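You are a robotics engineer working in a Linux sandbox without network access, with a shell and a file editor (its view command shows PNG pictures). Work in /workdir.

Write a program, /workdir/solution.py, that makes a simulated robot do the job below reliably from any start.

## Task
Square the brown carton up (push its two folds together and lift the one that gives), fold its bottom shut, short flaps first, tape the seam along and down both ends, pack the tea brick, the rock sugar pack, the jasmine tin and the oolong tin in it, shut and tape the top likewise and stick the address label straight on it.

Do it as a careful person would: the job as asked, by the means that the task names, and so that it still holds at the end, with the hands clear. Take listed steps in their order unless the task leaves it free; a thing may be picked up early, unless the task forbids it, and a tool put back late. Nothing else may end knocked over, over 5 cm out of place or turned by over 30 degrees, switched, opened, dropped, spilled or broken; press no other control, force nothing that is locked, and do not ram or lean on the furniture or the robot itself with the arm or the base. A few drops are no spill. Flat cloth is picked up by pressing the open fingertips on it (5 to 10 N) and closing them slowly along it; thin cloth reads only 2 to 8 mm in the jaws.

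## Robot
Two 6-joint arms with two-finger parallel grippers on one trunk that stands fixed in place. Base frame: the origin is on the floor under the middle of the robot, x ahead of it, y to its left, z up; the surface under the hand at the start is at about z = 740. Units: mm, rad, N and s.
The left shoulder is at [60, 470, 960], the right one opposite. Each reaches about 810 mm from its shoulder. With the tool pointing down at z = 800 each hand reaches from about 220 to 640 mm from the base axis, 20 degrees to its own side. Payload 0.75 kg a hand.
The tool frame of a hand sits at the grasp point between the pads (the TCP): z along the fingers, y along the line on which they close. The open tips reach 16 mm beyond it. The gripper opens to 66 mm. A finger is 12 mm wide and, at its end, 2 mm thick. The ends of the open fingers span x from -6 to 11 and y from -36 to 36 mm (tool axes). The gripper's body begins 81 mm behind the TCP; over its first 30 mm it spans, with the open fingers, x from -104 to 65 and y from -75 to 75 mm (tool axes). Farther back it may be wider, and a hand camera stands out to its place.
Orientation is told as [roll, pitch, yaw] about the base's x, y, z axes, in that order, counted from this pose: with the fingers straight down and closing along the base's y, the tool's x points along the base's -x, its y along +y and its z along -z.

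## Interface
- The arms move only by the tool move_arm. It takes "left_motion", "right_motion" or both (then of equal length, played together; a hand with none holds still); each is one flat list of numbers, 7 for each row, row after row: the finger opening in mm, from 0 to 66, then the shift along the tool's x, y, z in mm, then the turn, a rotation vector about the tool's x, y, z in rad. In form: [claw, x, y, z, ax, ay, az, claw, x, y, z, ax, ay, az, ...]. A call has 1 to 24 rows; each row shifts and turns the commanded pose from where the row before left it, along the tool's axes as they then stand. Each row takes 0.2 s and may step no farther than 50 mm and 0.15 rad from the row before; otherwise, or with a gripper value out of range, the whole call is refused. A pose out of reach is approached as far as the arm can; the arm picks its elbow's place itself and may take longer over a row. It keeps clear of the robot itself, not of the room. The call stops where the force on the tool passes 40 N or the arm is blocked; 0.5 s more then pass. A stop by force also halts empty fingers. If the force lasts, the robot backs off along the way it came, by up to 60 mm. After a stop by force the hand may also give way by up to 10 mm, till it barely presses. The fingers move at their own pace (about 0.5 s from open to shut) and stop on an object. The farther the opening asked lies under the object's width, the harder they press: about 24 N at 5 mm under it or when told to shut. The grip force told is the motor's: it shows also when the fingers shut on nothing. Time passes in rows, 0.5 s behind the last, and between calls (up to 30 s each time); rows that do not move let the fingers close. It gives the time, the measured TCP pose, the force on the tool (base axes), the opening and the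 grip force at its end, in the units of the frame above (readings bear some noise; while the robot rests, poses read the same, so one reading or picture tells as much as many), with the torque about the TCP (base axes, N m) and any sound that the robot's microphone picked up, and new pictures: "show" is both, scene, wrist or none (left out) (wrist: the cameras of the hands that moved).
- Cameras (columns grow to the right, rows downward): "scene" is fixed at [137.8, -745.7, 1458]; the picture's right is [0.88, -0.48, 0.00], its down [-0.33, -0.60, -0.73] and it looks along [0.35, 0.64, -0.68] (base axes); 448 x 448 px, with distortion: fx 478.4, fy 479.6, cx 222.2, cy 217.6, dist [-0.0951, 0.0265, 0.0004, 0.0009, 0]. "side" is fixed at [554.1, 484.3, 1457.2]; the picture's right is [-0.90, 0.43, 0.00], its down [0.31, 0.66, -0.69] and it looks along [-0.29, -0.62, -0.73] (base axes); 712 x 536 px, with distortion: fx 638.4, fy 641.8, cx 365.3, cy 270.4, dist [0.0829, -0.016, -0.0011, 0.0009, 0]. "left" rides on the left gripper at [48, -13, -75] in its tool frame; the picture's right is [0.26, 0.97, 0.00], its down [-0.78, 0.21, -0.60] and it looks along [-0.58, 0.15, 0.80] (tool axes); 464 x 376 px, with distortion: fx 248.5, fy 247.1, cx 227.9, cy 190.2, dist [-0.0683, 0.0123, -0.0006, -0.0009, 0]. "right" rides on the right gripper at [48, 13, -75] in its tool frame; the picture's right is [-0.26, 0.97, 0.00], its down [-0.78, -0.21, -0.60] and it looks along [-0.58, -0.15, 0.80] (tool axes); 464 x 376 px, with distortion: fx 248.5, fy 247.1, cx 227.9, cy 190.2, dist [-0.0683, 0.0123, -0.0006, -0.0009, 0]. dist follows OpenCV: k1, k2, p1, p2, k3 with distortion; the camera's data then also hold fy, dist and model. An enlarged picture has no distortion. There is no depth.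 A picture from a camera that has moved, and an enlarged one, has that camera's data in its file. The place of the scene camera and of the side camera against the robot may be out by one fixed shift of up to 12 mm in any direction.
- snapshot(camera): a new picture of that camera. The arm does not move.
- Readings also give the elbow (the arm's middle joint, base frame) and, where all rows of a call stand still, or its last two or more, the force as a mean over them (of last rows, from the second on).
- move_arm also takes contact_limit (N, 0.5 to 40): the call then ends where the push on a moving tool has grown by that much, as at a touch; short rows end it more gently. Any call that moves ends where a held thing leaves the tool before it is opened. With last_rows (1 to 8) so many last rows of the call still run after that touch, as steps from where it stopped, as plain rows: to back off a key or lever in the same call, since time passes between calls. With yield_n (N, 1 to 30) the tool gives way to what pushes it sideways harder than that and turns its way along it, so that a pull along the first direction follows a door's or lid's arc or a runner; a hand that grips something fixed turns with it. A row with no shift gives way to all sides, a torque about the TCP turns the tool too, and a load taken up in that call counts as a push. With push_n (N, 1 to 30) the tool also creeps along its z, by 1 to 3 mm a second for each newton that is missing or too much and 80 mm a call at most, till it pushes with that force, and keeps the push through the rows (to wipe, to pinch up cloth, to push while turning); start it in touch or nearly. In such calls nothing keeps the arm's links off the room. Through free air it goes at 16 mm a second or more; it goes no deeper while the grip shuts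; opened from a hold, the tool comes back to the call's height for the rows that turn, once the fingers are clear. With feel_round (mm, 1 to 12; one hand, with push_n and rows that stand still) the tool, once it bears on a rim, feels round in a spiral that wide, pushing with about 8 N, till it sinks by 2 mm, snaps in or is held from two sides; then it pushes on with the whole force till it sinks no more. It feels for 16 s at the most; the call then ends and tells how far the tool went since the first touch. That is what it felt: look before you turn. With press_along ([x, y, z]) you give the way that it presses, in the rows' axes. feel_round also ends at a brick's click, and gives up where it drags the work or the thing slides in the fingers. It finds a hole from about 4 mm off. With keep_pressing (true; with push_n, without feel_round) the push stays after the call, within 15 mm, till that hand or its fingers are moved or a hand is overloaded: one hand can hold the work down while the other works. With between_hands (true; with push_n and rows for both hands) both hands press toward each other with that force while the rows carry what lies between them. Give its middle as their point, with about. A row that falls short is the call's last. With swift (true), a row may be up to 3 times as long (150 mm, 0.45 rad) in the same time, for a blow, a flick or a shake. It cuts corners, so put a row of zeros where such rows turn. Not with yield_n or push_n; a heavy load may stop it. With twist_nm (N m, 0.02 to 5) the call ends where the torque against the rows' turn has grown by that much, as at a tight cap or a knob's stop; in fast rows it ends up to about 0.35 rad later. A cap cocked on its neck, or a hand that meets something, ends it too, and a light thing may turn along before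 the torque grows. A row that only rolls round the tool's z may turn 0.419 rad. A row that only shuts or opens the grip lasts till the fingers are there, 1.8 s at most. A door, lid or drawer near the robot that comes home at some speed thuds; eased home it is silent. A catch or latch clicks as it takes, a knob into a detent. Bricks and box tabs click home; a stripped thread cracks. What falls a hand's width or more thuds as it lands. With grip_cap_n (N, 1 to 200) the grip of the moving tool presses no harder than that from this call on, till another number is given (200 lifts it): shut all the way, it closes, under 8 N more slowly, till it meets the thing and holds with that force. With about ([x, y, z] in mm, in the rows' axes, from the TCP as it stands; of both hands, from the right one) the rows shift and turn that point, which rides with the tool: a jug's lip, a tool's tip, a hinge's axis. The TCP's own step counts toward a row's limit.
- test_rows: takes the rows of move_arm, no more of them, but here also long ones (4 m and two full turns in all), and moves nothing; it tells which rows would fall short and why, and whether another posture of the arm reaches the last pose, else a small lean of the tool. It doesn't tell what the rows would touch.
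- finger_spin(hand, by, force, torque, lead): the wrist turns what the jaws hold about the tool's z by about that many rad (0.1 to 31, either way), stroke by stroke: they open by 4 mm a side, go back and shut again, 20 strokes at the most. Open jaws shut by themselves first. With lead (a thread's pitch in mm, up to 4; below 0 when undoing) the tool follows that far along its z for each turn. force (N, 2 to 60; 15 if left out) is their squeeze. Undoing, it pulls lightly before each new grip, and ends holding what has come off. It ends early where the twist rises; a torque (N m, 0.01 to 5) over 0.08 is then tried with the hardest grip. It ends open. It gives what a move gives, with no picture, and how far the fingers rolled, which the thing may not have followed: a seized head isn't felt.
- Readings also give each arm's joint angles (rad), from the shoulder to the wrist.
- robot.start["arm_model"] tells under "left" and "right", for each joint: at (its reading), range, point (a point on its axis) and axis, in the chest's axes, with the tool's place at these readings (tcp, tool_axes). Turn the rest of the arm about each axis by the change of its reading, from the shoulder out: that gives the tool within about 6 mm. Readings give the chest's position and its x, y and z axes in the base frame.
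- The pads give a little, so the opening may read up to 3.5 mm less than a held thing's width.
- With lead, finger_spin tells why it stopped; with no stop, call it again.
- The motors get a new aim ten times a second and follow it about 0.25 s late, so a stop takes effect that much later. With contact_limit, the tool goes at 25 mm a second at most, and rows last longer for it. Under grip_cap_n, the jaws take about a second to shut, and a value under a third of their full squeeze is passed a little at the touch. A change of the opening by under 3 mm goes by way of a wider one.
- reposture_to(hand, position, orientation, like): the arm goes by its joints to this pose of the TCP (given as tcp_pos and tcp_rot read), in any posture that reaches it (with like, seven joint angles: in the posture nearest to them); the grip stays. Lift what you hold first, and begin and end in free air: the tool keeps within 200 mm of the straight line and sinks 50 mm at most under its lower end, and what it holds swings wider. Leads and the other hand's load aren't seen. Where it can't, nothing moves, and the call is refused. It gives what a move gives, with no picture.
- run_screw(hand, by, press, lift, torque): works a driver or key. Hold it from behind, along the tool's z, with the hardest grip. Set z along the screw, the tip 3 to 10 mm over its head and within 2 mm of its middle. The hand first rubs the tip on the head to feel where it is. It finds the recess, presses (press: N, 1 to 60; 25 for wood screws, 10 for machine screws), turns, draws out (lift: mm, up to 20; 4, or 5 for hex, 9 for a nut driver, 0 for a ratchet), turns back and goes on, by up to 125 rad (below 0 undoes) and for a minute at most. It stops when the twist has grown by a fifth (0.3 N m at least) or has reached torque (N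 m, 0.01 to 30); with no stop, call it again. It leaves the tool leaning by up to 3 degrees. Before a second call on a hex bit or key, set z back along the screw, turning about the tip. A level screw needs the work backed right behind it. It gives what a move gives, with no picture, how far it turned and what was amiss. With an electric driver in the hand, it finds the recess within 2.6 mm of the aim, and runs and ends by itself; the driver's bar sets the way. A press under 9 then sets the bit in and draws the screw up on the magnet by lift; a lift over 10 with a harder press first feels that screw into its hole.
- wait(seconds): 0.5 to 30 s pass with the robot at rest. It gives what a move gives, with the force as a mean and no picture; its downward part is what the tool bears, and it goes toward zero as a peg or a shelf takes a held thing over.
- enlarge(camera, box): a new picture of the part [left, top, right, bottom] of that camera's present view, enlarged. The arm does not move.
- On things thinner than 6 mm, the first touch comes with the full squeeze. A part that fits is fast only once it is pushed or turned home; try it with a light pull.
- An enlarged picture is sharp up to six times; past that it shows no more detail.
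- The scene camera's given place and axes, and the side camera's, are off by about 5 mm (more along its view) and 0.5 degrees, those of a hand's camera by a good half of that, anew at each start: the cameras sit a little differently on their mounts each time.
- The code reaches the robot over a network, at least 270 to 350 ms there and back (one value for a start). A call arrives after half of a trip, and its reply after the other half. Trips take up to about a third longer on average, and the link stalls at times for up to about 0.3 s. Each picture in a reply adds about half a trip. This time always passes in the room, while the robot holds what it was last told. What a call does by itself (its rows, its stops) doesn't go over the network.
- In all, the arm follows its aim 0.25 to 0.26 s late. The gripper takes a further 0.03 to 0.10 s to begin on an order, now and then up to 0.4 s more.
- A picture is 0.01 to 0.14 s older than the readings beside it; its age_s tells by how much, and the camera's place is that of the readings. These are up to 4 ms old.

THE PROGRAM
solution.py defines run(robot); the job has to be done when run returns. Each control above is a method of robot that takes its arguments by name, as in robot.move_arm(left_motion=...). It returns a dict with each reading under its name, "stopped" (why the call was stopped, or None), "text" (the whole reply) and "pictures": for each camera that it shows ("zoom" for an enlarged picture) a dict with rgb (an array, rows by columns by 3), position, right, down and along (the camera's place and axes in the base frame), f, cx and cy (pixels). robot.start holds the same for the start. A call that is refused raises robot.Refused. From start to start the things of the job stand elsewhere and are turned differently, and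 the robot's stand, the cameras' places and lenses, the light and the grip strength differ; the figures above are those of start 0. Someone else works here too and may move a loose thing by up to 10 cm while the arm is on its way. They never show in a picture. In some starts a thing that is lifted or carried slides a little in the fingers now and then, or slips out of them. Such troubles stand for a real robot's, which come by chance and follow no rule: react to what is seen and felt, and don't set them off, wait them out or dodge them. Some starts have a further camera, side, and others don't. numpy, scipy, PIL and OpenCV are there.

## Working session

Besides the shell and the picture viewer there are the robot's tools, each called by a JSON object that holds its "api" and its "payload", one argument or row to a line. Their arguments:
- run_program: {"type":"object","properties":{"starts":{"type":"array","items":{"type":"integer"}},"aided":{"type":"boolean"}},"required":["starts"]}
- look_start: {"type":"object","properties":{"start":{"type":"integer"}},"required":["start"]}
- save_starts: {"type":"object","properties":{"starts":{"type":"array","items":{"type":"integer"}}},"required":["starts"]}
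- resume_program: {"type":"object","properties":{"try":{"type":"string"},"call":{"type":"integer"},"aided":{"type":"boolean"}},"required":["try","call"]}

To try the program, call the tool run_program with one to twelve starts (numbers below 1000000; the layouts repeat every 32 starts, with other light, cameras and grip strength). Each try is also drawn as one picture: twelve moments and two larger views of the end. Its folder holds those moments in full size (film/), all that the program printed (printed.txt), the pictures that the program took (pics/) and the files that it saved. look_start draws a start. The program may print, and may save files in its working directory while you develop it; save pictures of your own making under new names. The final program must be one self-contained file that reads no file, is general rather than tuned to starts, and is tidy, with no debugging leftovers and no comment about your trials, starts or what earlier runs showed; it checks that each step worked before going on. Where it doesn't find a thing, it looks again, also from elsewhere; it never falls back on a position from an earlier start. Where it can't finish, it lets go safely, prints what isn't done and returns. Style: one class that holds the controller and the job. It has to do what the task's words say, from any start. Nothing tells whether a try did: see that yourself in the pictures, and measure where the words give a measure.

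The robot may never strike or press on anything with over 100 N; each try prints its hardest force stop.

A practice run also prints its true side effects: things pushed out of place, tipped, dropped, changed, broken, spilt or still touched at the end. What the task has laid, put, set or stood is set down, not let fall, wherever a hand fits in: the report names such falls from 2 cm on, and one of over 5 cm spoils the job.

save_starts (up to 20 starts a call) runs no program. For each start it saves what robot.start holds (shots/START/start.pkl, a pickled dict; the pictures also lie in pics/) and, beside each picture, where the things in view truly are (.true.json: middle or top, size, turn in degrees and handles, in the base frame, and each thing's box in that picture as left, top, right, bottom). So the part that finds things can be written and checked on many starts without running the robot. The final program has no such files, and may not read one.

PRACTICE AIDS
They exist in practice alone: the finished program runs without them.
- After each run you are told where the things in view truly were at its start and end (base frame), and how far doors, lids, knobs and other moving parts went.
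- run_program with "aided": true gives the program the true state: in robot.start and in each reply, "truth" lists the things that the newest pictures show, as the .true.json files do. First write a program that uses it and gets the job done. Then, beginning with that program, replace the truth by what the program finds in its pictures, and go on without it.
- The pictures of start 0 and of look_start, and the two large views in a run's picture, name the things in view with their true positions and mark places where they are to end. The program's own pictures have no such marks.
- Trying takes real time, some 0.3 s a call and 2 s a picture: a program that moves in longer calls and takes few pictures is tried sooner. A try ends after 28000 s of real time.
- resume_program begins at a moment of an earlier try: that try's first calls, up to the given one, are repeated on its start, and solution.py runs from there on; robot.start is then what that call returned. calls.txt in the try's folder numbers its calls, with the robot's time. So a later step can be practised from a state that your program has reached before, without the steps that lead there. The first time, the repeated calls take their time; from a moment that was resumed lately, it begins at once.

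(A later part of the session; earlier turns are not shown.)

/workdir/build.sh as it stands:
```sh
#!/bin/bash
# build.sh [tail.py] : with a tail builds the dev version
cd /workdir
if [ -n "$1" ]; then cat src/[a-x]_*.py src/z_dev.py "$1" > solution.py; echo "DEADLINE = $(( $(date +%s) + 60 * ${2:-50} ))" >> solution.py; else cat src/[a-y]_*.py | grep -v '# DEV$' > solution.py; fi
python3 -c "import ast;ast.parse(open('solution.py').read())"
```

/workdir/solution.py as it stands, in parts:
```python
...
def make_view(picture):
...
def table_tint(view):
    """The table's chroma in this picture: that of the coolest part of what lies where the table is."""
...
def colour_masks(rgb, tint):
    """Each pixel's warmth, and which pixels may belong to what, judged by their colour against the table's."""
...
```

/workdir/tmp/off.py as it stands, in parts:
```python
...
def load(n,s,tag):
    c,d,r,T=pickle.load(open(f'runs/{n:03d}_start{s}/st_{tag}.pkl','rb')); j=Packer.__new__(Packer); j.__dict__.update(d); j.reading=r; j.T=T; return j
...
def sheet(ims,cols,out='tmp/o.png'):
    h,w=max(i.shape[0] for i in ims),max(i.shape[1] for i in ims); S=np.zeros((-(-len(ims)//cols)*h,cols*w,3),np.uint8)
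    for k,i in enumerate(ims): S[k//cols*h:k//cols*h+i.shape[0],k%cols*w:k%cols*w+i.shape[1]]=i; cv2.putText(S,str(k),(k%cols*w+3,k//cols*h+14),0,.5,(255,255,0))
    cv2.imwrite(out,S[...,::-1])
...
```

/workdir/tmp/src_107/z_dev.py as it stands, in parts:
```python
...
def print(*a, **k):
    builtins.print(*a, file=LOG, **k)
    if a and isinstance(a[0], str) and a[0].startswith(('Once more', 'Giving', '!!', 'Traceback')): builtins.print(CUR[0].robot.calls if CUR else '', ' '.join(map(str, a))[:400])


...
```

```bash
cd /workdir && grep -n "^def chroma" -A8 solution.py; cat > tmp/w6.py <<'E'
from off import *
from PIL import Image
import re
def V(path):
    d=json.load(open(path[:-4]+'.json')); d['rgb']=np.array(Image.open(path).convert('RGB')); v=make_view(d); v.pose=v.told; return v
def tint(run,s,cam):
    ts=[]
    for p in sorted(glob.glob(f'runs/{run}_start{s}/pics/*_{cam}.png'),key=lambda p:int(os.path.basename(p).split('_')[0])):
        if not os.path.exists(p[:-4]+'.json'): continue
        t=table_tint(V(p))
        if t is not None: ts.append(t)
        if len(ts)==9: break
    return np.median(ts,0)
R={'735_right':dict(wall_tape=[(222,97),(224,88)],wall_card=[(195,97),(262,97),(198,88),(258,88)],top_tape=[(222,130),(228,180)],top_card=[(192,130),(258,135)]),
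   '737_left':dict(wall_tape=[(236,98),(230,85),(226,70)],wall_card=[(200,112),(268,85),(195,95),(262,72)],top_tape=[(245,125),(262,160)],top_card=[(215,140),(283,110)])}
for k,d in R.items():
    t=tint(111,110,k.split('_')[1]); v=V(f'runs/111_start110/pics/{k}.png'); w,_=colour_masks(v.rgb,t); print(k,t*100)
    for n,ps in d.items(): print('  ',n,[round(float(np.median(w[y-2:y+3,x-2:x+3])),2) for x,y in ps])
ims=[]
for k in ('735_right','834_right','932_right','737_left','836_left','934_left'):
    t=tint(111,110,k.split('_')[1]); v=V(f'runs/111_start110/pics/{k}.png'); w,_=colour_masks(v.rgb,t)
    g=cv2.applyColorMap(np.clip((w-.6)/.9*255,0,255).astype(np.uint8),cv2.COLORMAP_JET); g[w>1.08]=g[w>1.08]//2+127
    ims.append(cv2.resize(g[20:240,130:350],None,fx=1.6,fy=1.6)[...,::-1])
sheet(ims,3,'tmp/o68.png')
E
python3 tmp/w6.py
```

```text
418:def chroma(rgb):
419-    """Warmth, greenness and brightness of each pixel."""
420-    r, g, b = np.moveaxis(np.log(cv2.GaussianBlur(rgb, (0, 0), 0.8).astype(np.float32) + 2), -1, 0)
421-    return r - b, g - (r + b) / 2, np.exp((r + g + b) / 3)
422-
423-
424-def project(view, points, pose=None):
425-    position, axes = pose or view.pose
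426-    local = (points - position) @ axes
735_right [ -25.8    2.4 9526.8]
   wall_tape [1.12, 1.01]
   wall_card [0.78, 0.78, 0.78, 0.81]
   top_tape [1.67, 1.64]
   top_card [0.8, 0.81]
737_left [  -12.2     1.  16237.1]
   wall_tape [1.04, 1.04, 1.05]
   wall_card [0.75, 0.74, 0.77, 0.74]
   top_tape [1.29, 1.38]
   top_card [0.78, 0.78]
```

View /workdir/tmp/o68.png

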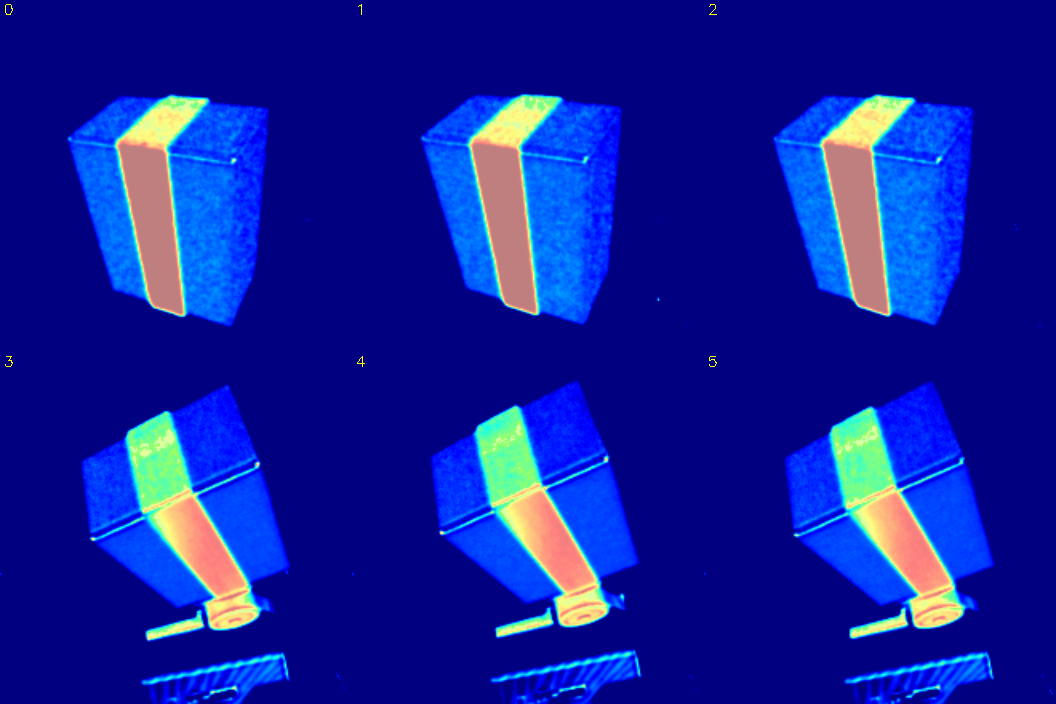

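```bash
cd /workdir && cat > tmp/w7.py <<'E'
from off import *
from PIL import Image
from multiprocessing import Pool
num=lambda p:int(os.path.basename(p).split('_')[0])
def V(path):
    d=json.load(open(path[:-4]+'.json')); d['rgb']=np.array(Image.open(path).convert('RGB')); v=make_view(d); v.pose=v.told; return v
def one(d):
    out=[]
    pics=[p for p in sorted(glob.glob(d+'/pics/*.png'),key=num) if os.path.exists(p[:-3]+'json')]
    pair=None
    for a,b in zip(pics,pics[1:]):
        if a.endswith('right.png') and b.endswith('left.png') and num(a)>500 and 1<num(b)-num(a)<6:
            ja,jb=(json.load(open(p[:-3]+'json')) for p in (a,b))
            if ja['position'][1]<-300 and jb['position'][1]>-100 and ja['position'][2]<1200 and jb['position'][2]<1200 and ja['along'][1]>0>jb['along'][1]: pair=a,b
    if not pair: return d
    for p,cam in zip(pair,('right','left')):
        ts=[]
        for q in pics:
            if q.endswith(cam+'.png'):
                t=table_tint(V(q))
                if t is not None: ts.append(t)
                if len(ts)==9: break
        w,m=colour_masks(V(p).rgb,np.median(ts,0)); w=cv2.blur(w,(2,2))
        n,lab,st,_=cv2.connectedComponentsWithStats(cv2.erode((w>.55).astype(np.uint8),np.ones((9,9))))
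        box=lab==1+st[1:,4].argmax(); card=np.median(w[box]); k=np.ones((7,7))
        tape=cv2.erode((box&(w>card+.12)).astype(np.uint8),k)>0; bare=cv2.erode((box&(cv2.blur(w,(5,5))<card+.2)).astype(np.uint8),k)>0
        out.append('%s card %.2f p99 %.2f tape p5 %.2f'%(cam[0],card,np.percentile(w[bare],99),np.percentile(w[tape],5)))
    return d[5:]+' '+' | '.join(out)
with Pool(2) as p: print('\n'.join(p.map(one,sorted(glob.glob('runs/109_start*')+glob.glob('runs/11[01]_start*')))))
E
timeout 100 python3 tmp/w7.py
```

```text
109_start123 r card 0.81 p99 0.83 tape p5 1.18 | l card 0.82 p99 0.87 tape p5 1.12
109_start64 r card 0.83 p99 0.85 tape p5 1.24 | l card 0.85 p99 0.95 tape p5 1.14
109_start66 r card 0.85 p99 0.91 tape p5 1.30 | l card 0.84 p99 0.90 tape p5 1.15
109_start72 r card 0.81 p99 0.84 tape p5 1.20 | l card 0.85 p99 0.93 tape p5 1.16
109_start76 r card 0.83 p99 0.89 tape p5 1.24 | l card 0.86 p99 0.93 tape p5 1.16
109_start77 r card 0.85 p99 0.91 tape p5 1.29 | l card 0.90 p99 1.02 tape p5 1.21
109_start78 r card 0.83 p99 0.86 tape p5 1.21 | l card 0.87 p99 0.93 tape p5 1.19
109_start80 r card 0.83 p99 0.88 tape p5 1.24 | l card 0.90 p99 0.97 tape p5 1.23
109_start82 r card 0.82 p99 0.86 tape p5 1.21 | l card 0.82 p99 0.88 tape p5 1.12
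109_start84 r card 0.83 p99 0.88 tape p5 1.22 | l card 0.82 p99 0.95 tape p5 1.14
109_start90 r card 0.84 p99 0.88 tape p5 1.26 | l card 0.86 p99 0.95 tape p5 1.17
109_start95 r card 0.83 p99 0.90 tape p5 1.24 | l card 0.88 p99 0.99 tape p5 1.18
110_start118 r card 0.83 p99 0.87 tape p5 1.26 | l card 0.81 p99 0.93 tape p5 1.12
110_start68 r card 0.81 p99 0.83 tape p5 1.22 | l card 0.89 p99 1.00 tape p5 1.19
110_start70 r card 0.83 p99 0.88 tape p5 1.26 | l card 0.89 p99 0.96 tape p5 1.19
110_start74 r card 0.84 p99 0.88 tape p5 1.31 | l card 0.86 p99 0.93 tape p5 1.19
110_start75 r card 0.81 p99 0.85 tape p5 1.19 | l card 0.84 p99 0.90 tape p5 1.15
110_start79 r card 0.82 p99 0.86 tape p5 1.21 | l card 0.85 p99 0.89 tape p5 1.17
110_start81 r card 0.83 p99 0.87 tape p5 1.22 | l card 0.88 p99 0.96 tape p5 1.18
110_start83 r card 0.82 p99 0.85 tape p5 1.24 | l card 0.86 p99 0.91 tape p5 1.16
110_start85 r card 0.83 p99 0.87 tape p5 1.22 | l card 0.86 p99 0.92 tape p5 1.16
runs/110_start87
110_start97 r card 0.84 p99 0.89 tape p5 1.29 | l card 0.85 p99 0.90 tape p5 1.24
110_start99 r card 0.82 p99 0.86 tape p5 1.19 | l card 0.85 p99 0.93 tape p5 1.12
111_start100 r card 0.83 p99 0.88 tape p5 1.29 | l card 0.86 p99 0.95 tape p5 1.19
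111_start101 r card 0.82 p99 0.86 tape p5 1.22 | l card 0.85 p99 0.96 tape p5 1.17
111_start103 r card 0.85 p99 0.89 tape p5 1.33 | l card 0.86 p99 0.93 tape p5 1.21
111_start104 r card 0.84 p99 0.90 tape p5 1.25 | l card 0.85 p99 0.92 tape p5 1.15
111_start105 r card 0.82 p99 0.86 tape p5 1.22 | l card 0.84 p99 0.93 tape p5 1.12
111_start110 r card 0.82 p99 0.84 tape p5 1.16 | l card 0.78 p99 0.90 tape p5 1.02
111_start119 r card 0.84 p99 0.89 tape p5 1.26 | l card 0.83 p99 0.88 tape p5 1.11
111_start122 r card 0.81 p99 0.83 tape p5 1.20 | l card 0.84 p99 0.92 tape p5 1.12
111_start125 r card 0.83 p99 0.86 tape p5 1.23 | l card 0.86 p99 0.94 tape p5 1.14
111_start87 r card 0.84 p99 0.89 tape p5 1.29 | l card 0.83 p99 0.91 tape p5 1.14
111_start96 r card 0.83 p99 0.88 tape p5 1.30 | l card 0.86 p99 0.92 tape p5 1.21
111_start98 r card 0.84 p99 0.88 tape p5 1.21 | l card 0.85 p99 0.91 tape p5 1.17
```

```bash
cd /workdir && grep -l "lane > 1.08" src/*.py | xargs sed -i 's/(lane > 1.08) \& (lane > beside + 0.22)/(lane > 0.96) \& (lane > beside + 0.17)/' && ./build.sh; diff solution.py tmp/final_111.py; python3 -c "import ast;ast.parse(open('solution.py').read())" && cp solution.py tmp/final_112.py; grep -c "DEV\|truth" solution.py
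```

```text
1928c1928
<             taped |= facing & (lane > 0.96) & (lane > beside + 0.17)
---
>             taped |= facing & (lane > 1.08) & (lane > beside + 0.22)
0
```

{"api": "run_program", "payload": {
  "starts": [142,102,106,109]
}}

```text
start 142: the program ran to its end; ended at 1175 s after 552 calls; force stops 0; side effects: none; picture: runs/112_start142/film.png
truly, at the start (base frame, mm): brown carton middle [420.0, -190.0, 742.0], turned -90.0 degrees; tea brick middle [423.0, -9.0, 753.0], turned -104.0 degrees; brown carton inside top [375.0, -190.0, 823.0], turned -90.0 degrees; rock sugar pack middle [457.0, 124.0, 758.0], turned -18.0 degrees; jasmine tin middle [320.0, 5.0, 760.0], turned -80.0 degrees; oolong tin middle [329.0, 166.0, 760.0], turned -129.0 degrees; address label middle [583.0, 60.0, 815.0], turned -90.0 degrees; brown carton left bottom flap middle [333.0, -160.0, 748.0], turned to 0.0 degrees (shut 90.0, open 0.0); brown carton front bottom flap middle [329.0, -190.0, 742.0], turned to 0.0 degrees (shut 90.0, open 0.0); label feeder middle [616.0, 60.0, 777.0], turned -90.0 degrees; brown carton left wall middle [420.0, -160.0, 748.0], turned to 2.0 degrees (shut 90.0, open 0.0); brown carton back bottom flap middle [329.0, -350.0, 751.0], turned to 0.0 degrees (shut 90.0, open 0.0); brown carton left top flap middle [507.0, -160.0, 748.0], turned to 0.0 degrees (shut 90.0, open 0.0); brown carton back wall middle [420.0, -350.0, 751.0], turned to 178.0 degrees (shut 90.0, open 0.0); brown carton front top flap middle [511.0, -190.0, 742.0], turned to 0.0 degrees (shut 90.0, open 0.0); brown carton right bottom flap middle [333.0, -380.0, 745.0], turned to -0.0 degrees (shut 90.0, open 0.0)
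truly, at the end (base frame, mm): brown carton middle [494.0, -190.0, 792.0], turned -70.0 degrees; tea brick middle [426.0, -182.0, 760.0], turned 70.0 degrees; rock sugar pack middle [407.0, -265.0, 765.0], turned 69.0 degrees; jasmine tin middle [469.0, -267.0, 767.0], turned -132.0 degrees; oolong tin middle [329.0, 166.0, 760.0], turned -129.0 degrees; address label middle [583.0, 60.0, 815.0], turned -90.0 degrees; brown carton back top flap middle [341.0, -246.0, 884.0], turned to 1.2 degrees (shut 90.0, open 0.0); brown carton right top flap middle [455.0, -324.0, 880.0], turned to 0.0 degrees (shut 90.0, open 0.0); brown carton back wall middle [340.0, -247.0, 792.0], turned to 90.4 degrees (shut 90.0, open 0.0); brown carton left top flap middle [379.0, -113.0, 880.0], turned to 0.0 degrees (shut 90.0, open 0.0); brown carton right wall middle [455.0, -324.0, 792.0], turned to 89.6 degrees (shut 90.0, open 0.0); brown carton front top flap middle [494.0, -190.0, 884.0], turned to 0.3 degrees (shut 90.0, open 0.0); brown carton right bottom flap middle [441.0, -285.0, 745.0], turned to 89.8 degrees (shut 90.0, open 0.0); brown carton left wall middle [379.0, -113.0, 792.0], turned to 89.6 degrees (shut 90.0, open 0.0); red tape gun middle [459.0, -595.0, 769.0], turned 8.0 degrees; brown carton front bottom flap middle [456.0, -204.0, 742.0], turned to 90.1 degrees (shut 90.0, open 0.0)
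truly, parts that move: brown carton left bottom flap turns from 90 (shut) to 0 (open) degrees: 0 at the start, 0 to 117.5 on the way, 89.8 at the end; brown carton front bottom flap turns from 90 (shut) to 0 (open) degrees: 0 at the start, -0.7 to 90.3 on the way, 90.1 at the end; brown carton left wall turns from 90 (shut) to 0 (open) degrees: 2 at the start, 2 to 135 on the way, 89.6 at the end; brown carton back bottom flap turns from 90 (shut) to 0 (open) degrees: 0 at the start, -2.1 to 90.3 on the way, 90.1 at the end; brown carton left top flap turns from 90 (shut) to 0 (open) degrees: 0 at the start, 0 to 0 on the way, 0 at the end; brown carton back wall turns from 90 (shut) to 0 (open) degrees: 178 at the start, 45 to 178 on the way, 90.4 at the end; brown carton front top flap turns from 90 (shut) to 0 (open) degrees: 0 at the start, -2.1 to 6.8 on the way, 0.3 at the end; brown carton right bottom flap turns from 90 (shut) to 0 (open) degrees: -0 at the start, -0 to 109.3 on the way, 89.8 at the end
Once more, as the tape does not take.
Once more, as the oolong tin has been moved.
Once more, as the oolong tin has been moved.
Once more, as the oolong tin has been moved.
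Once more, as the oolong tin has been moved.
Once more, as the oolong tin has been moved.
Giving up, as the oolong tin has been moved. Not done: packing the goods, shutting the top, taping the top, sticking the label on, clearing the hands away.

start 102: the program ran to its end; ended at 1521 s after 735 calls; force stops 0; side effects: none; picture: runs/112_start102/film.png
truly, at the start (base frame, mm): brown carton middle [470.0, -190.0, 742.0], turned -90.0 degrees; tea brick middle [483.0, 78.0, 753.0], turned -19.0 degrees; brown carton inside top [425.0, -190.0, 823.0], turned -90.0 degrees; rock sugar pack middle [505.0, 182.0, 758.0], turned 134.0 degrees; jasmine tin middle [384.0, 47.0, 760.0], turned -167.0 degrees; oolong tin middle [351.0, 136.0, 760.0], turned 47.0 degrees; address label middle [633.0, 60.0, 815.0], turned -90.0 degrees; brown carton left bottom flap middle [383.0, -160.0, 748.0], turned to 0.0 degrees (shut 90.0, open 0.0); brown carton front bottom flap middle [379.0, -190.0, 742.0], turned to 0.0 degrees (shut 90.0, open 0.0); brown carton left wall middle [470.0, -160.0, 748.0], turned to 2.0 degrees (shut 90.0, open 0.0); brown carton back bottom flap middle [379.0, -350.0, 751.0], turned to 0.0 degrees (shut 90.0, open 0.0); label feeder middle [666.0, 60.0, 777.0], turned -90.0 degrees; brown carton right bottom flap middle [383.0, -380.0, 745.0], turned to -0.0 degrees (shut 90.0, open 0.0); brown carton left top flap middle [557.0, -160.0, 748.0], turned to 0.0 degrees (shut 90.0, open 0.0); brown carton back wall middle [470.0, -350.0, 751.0], turned to 178.0 degrees (shut 90.0, open 0.0); brown carton front top flap middle [561.0, -190.0, 742.0], turned to 0.0 degrees (shut 90.0, open 0.0)
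truly, at the end (base frame, mm): brown carton middle [488.0, -182.0, 792.0], turned -71.0 degrees; address label middle [447.0, -196.0, 845.0], turned -160.0 degrees; brown carton back top flap middle [372.0, -222.0, 843.0], turned to 89.9 degrees (shut 90.0, open 0.0); brown carton right top flap middle [435.0, -276.0, 839.0], turned to 89.9 degrees (shut 90.0, open 0.0); brown carton back wall middle [334.0, -236.0, 792.0], turned to 90.1 degrees (shut 90.0, open 0.0); brown carton right wall middle [448.0, -314.0, 792.0], turned to 89.9 degrees (shut 90.0, open 0.0); brown carton front top flap middle [450.0, -195.0, 843.0], turned to 90.2 degrees (shut 90.0, open 0.0); brown carton left top flap middle [388.0, -142.0, 839.0], turned to 89.9 degrees (shut 90.0, open 0.0); brown carton left wall middle [374.0, -103.0, 792.0], turned to 89.9 degrees (shut 90.0, open 0.0); red tape gun middle [499.0, -597.0, 769.0], turned 8.0 degrees
truly, parts that move: brown carton left bottom flap turns from 90 (shut) to 0 (open) degrees: 0 at the start, 0 to 113.7 on the way, 89.7 at the end; brown carton front bottom flap turns from 90 (shut) to 0 (open) degrees: 0 at the start, 0 to 90.3 on the way, 90 at the end; brown carton left wall turns from 90 (shut) to 0 (open) degrees: 2 at the start, 2 to 135 on the way, 89.9 at the end; brown carton back bottom flap turns from 90 (shut) to 0 (open) degrees: 0 at the start, -4 to 90.3 on the way, 90 at the end; brown carton right bottom flap turns from 90 (shut) to 0 (open) degrees: -0 at the start, -0 to 103.9 on the way, 89.7 at the end; brown carton left top flap turns from 90 (shut) to 0 (open) degrees: 0 at the start, 0 to 112.2 on the way, 89.9 at the end; brown carton back wall turns from 90 (shut) to 0 (open) degrees: 178 at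 the start, 45 to 178 on the way, 90.1 at the end; brown carton front top flap turns from 90 (shut) to 0 (open) degrees: 0 at the start, -2.5 to 90.3 on the way, 90.2 at the end
Once more, as the arm stopped: stopped in row 4 (left hand): the held thing left the tool; the commanded pose is now the measured one.
Once more, as the jasmine tin has been moved.
The carton is packed, taped and labelled.

start 106: the program ran to its end; ended at 1520 s after 716 calls; force stops 0; side effects: none; picture: runs/112_start106/film.png
truly, at the start (base frame, mm): brown carton middle [329.0, -176.0, 742.0], turned -82.0 degrees; tea brick middle [452.0, 102.0, 753.0], turned -82.0 degrees; brown carton inside top [285.0, -183.0, 823.0], turned -82.0 degrees; rock sugar pack middle [323.0, 239.0, 758.0], turned -155.0 degrees; jasmine tin middle [337.0, 111.0, 760.0], turned -50.0 degrees; oolong tin middle [432.0, 274.0, 760.0], turned 175.0 degrees; address label middle [639.0, 60.0, 815.0], turned -67.0 degrees; brown carton left wall middle [325.0, -146.0, 748.0], turned to 2.0 degrees (shut 90.0, open 0.0); brown carton left bottom flap middle [239.0, -159.0, 748.0], turned to 0.0 degrees (shut 90.0, open 0.0); brown carton front bottom flap middle [239.0, -189.0, 742.0], turned to 0.0 degrees (shut 90.0, open 0.0); brown carton left top flap middle [412.0, -134.0, 748.0], turned to 0.0 degrees (shut 90.0, open 0.0); brown carton front top flap middle [420.0, -163.0, 742.0], turned to 0.0 degrees (shut 90.0, open 0.0); brown carton back wall middle [352.0, -335.0, 751.0], turned to 178.0 degrees (shut 90.0, open 0.0); brown carton back bottom flap middle [261.0, -347.0, 751.0], turned to 0.0 degrees (shut 90.0, open 0.0); brown carton back top flap middle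 [442.0, -322.0, 751.0], turned to 0.0 degrees (shut 90.0, open 0.0); brown carton right wall middle [356.0, -365.0, 745.0], turned to 2.0 degrees (shut 90.0, open 0.0)
truly, at the end (base frame, mm): brown carton middle [477.0, -184.0, 792.0], turned -71.0 degrees; address label middle [439.0, -198.0, 845.0], turned -160.0 degrees; brown carton back top flap middle [361.0, -226.0, 843.0], turned to 89.9 degrees (shut 90.0, open 0.0); brown carton right top flap middle [424.0, -279.0, 839.0], turned to 89.9 degrees (shut 90.0, open 0.0); brown carton back wall middle [323.0, -240.0, 792.0], turned to 90.2 degrees (shut 90.0, open 0.0); brown carton right wall middle [437.0, -317.0, 792.0], turned to 89.8 degrees (shut 90.0, open 0.0); brown carton front top flap middle [439.0, -198.0, 843.0], turned to 90.2 degrees (shut 90.0, open 0.0); brown carton left top flap middle [376.0, -145.0, 839.0], turned to 89.9 degrees (shut 90.0, open 0.0); red tape gun middle [429.0, -502.0, 769.0], turned 4.0 degrees; brown carton left wall middle [363.0, -107.0, 792.0], turned to 89.8 degrees (shut 90.0, open 0.0)
truly, parts that move: brown carton left wall turns from 90 (shut) to 0 (open) degrees: 2 at the start, 2 to 135 on the way, 89.8 at the end; brown carton left bottom flap turns from 90 (shut) to 0 (open) degrees: 0 at the start, 0 to 118.5 on the way, 89.7 at the end; brown carton front bottom flap turns from 90 (shut) to 0 (open) degrees: 0 at the start, -3.4 to 90.3 on the way, 90 at the end; brown carton left top flap turns from 90 (shut) to 0 (open) degrees: 0 at the start, 0 to 122.9 on the way, 89.9 at the end; brown carton front top flap turns from 90 (shut) to 0 (open) degrees: 0 at the start, -2.1 to 90.3 on the way, 90.2 at the end; brown carton back wall turns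 from 90 (shut) to 0 (open) degrees: 178 at the start, 45 to 178 on the way, 90.2 at the end; brown carton back bottom flap turns from 90 (shut) to 0 (open) degrees: 0 at the start, -3.7 to 90.3 on the way, 90 at the end; brown carton back top flap turns from 90 (shut) to 0 (open) degrees: 0 at the start, 0 to 90.3 on the way, 89.9 at the end
The carton is packed, taped and labelled.

start 109: the program ran to its end; ended at 1469 s after 717 calls; force stops 0; side effects: none; picture: runs/112_start109/film.png
truly, at the start (base frame, mm): brown carton middle [476.0, -53.0, 742.0], turned -84.0 degrees; tea brick middle [460.0, 129.0, 753.0], turned 175.0 degrees; brown carton inside top [432.0, -58.0, 823.0], turned -84.0 degrees; rock sugar pack middle [440.0, 266.0, 758.0], turned 21.0 degrees; jasmine tin middle [340.0, 69.0, 760.0], turned 48.0 degrees; oolong tin middle [305.0, 179.0, 760.0], turned 47.0 degrees; address label middle [598.0, 211.0, 815.0], turned -87.0 degrees; brown carton left bottom flap middle [386.0, -32.0, 748.0], turned to 0.0 degrees (shut 90.0, open 0.0); brown carton front bottom flap middle [385.0, -63.0, 742.0], turned to 0.0 degrees (shut 90.0, open 0.0); brown carton left wall middle [473.0, -23.0, 748.0], turned to 2.0 degrees (shut 90.0, open 0.0); brown carton back bottom flap middle [402.0, -222.0, 751.0], turned to 0.0 degrees (shut 90.0, open 0.0); brown carton right bottom flap middle [410.0, -251.0, 745.0], turned to -0.0 degrees (shut 90.0, open 0.0); brown carton back wall middle [493.0, -212.0, 751.0], turned to 178.0 degrees (shut 90.0, open 0.0); brown carton left top flap middle [560.0, -13.0, 748.0], turned to 0.0 degrees (shut 90.0, open 0.0); brown carton right wall middle [497.0, -242.0, 745.0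], turned to 2.0 degrees (shut 90.0, open 0.0); brown carton front top flap middle [567.0, -43.0, 742.0], turned to 0.0 degrees (shut 90.0, open 0.0)
truly, at the end (base frame, mm): brown carton middle [478.0, -188.0, 792.0], turned -71.0 degrees; address label middle [432.0, -203.0, 845.0], turned -161.0 degrees; brown carton back top flap middle [362.0, -227.0, 843.0], turned to 89.8 degrees (shut 90.0, open 0.0); brown carton right top flap middle [424.0, -281.0, 839.0], turned to 89.9 degrees (shut 90.0, open 0.0); brown carton back wall middle [323.0, -241.0, 792.0], turned to 90.1 degrees (shut 90.0, open 0.0); brown carton right wall middle [437.0, -320.0, 792.0], turned to 89.9 degrees (shut 90.0, open 0.0); brown carton front top flap middle [440.0, -201.0, 843.0], turned to 90.1 degrees (shut 90.0, open 0.0); brown carton left top flap middle [378.0, -147.0, 839.0], turned to 89.9 degrees (shut 90.0, open 0.0); brown carton left wall middle [364.0, -108.0, 792.0], turned to 89.9 degrees (shut 90.0, open 0.0)
truly, parts that move: brown carton left bottom flap turns from 90 (shut) to 0 (open) degrees: 0 at the start, 0 to 118 on the way, 89.7 at the end; brown carton front bottom flap turns from 90 (shut) to 0 (open) degrees: 0 at the start, -0.6 to 90.3 on the way, 90 at the end; brown carton left wall turns from 90 (shut) to 0 (open) degrees: 2 at the start, 2 to 135 on the way, 89.9 at the end; brown carton back bottom flap turns from 90 (shut) to 0 (open) degrees: 0 at the start, -3.4 to 90.3 on the way, 90 at the end; brown carton right bottom flap turns from 90 (shut) to 0 (open) degrees: -0 at the start, -0 to 104.7 on the way, 89.7 at the end; brown carton back wall turns from 90 (shut) to 0 (open) degrees: 178 at the start, 45 to 178 on the way, 90.1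 at the end; brown carton left top flap turns from 90 (shut) to 0 (open) degrees: 0 at the start, 0 to 120.3 on the way, 89.9 at the end; brown carton right wall turns from 90 (shut) to 0 (open) degrees: 2 at the start, 2 to 135 on the way, 89.9 at the end
The carton is packed, taped and labelled.
```

```bash
cd /workdir; cmp solution.py tmp/final_112.py && echo same; timeout 15 python3 dev/ends.py 112; grep -n "{name} has been moved" -B22 -A3 solution.py; grep -n "def see_again" -A22 solution.py; ls runs/112_start142/pics | grep png | sort -n | tail -16 | tr '\n' ' '
```

```text
same
1244-
1245-    def see(self, name):
1246-        """Looks at a thing from close by, and once more if it has been moved."""
1247-        for _ in range(2):
1248-            middle = placed(self.models[name].points.mean(0), self.places[name])
1249-            hand = 'left' if middle[1] > -60 else 'right'
1250-            self.park(OTHER[hand])
1251-            self.seek(name, [*self.snap(*self.fixed), self.look_at(hand, middle)])
1252-            if np.linalg.norm(placed(self.models[name].points.mean(0), self.places[name]) - middle) < 50:
1253-                break
1254-        return self.places[name]
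1255-
1256-    def see_again(self, name, views):
1257-        """By how much a thing is off its noted place in pictures taken just before it is gripped."""
1258-        model, place = self.models[name], self.places[name]
1259-        spots = self.spots(name, model, place[:2] - 112, place[:2] + 112)
1260-        seen = find(views, model, spots, self.boxes(name), place)
1261-        if seen[0] is not None:
1262-            self.note_seen(name, seen[0])
1263-            change = np.r_[(seen[0] - place)[:2], 0 if model.round else wrap(seen[0][2] - place[2], 180)]
1264-            if np.linalg.norm(change) < 14:
1265-                return change
1266:        raise Trouble(f'the {name} has been moved')
1267-
1268-    def survey(self):
1269-        """Calibrates, and finds the things on the table and the table's front edge."""
1256:    def see_again(self, name, views):
1257-        """By how much a thing is off its noted place in pictures taken just before it is gripped."""
1258-        model, place = self.models[name], self.places[name]
1259-        spots = self.spots(name, model, place[:2] - 112, place[:2] + 112)
1260-        seen = find(views, model, spots, self.boxes(name), place)
1261-        if seen[0] is not None:
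1262-            self.note_seen(name, seen[0])
1263-            change = np.r_[(seen[0] - place)[:2], 0 if model.round else wrap(seen[0][2] - place[2], 180)]
1264-            if np.linalg.norm(change) < 14:
1265-                return change
1266-        raise Trouble(f'the {name} has been moved')
1267-
1268-    def survey(self):
1269-        """Calibrates, and finds the things on the table and the table's front edge."""
1270-        views = self.calibrate()
1271-        for hand, y, tilts in (('left', 80, (25, 35)), ('left', 240, (0, 15)), ('right', -540, (0, 15))):
1272-            views.append(self.look_at(hand, np.array([420, y, TABLE]), (380, 440), tilts))
1273-        views += self.snap(*self.fixed)
1274-        for name in MODELS:
1275-            self.seek(name, views)
1276-        self.fallen.clear()
1277-        del self.obstacles['unseen']
1278-        points = grid((150, -650, TABLE), (330, 350, TABLE), (37, 40, 1)).reshape(37, 40, 3)
550_scene.png 551_side.png 552_left.png 555_right.png 559_scene.png 560_side.png 561_left.png 567_right.png 571_scene.png 572_side.png 573_left.png 579_right.png 583_scene.png 584_side.png 585_left.png 589_right.png 
```

View /workdir/tmp/o.png

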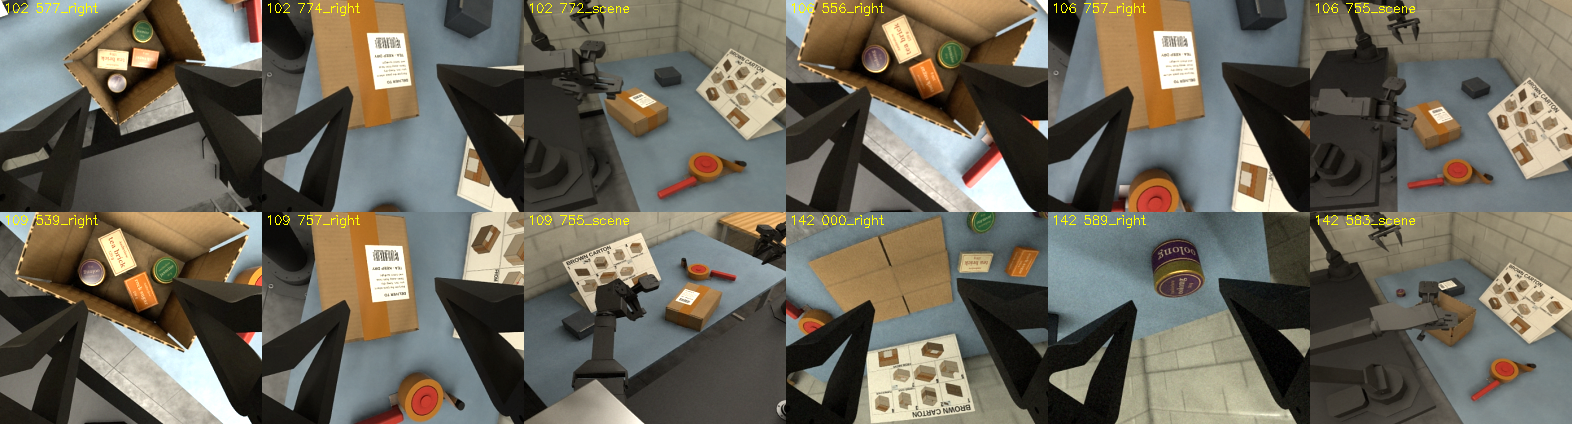

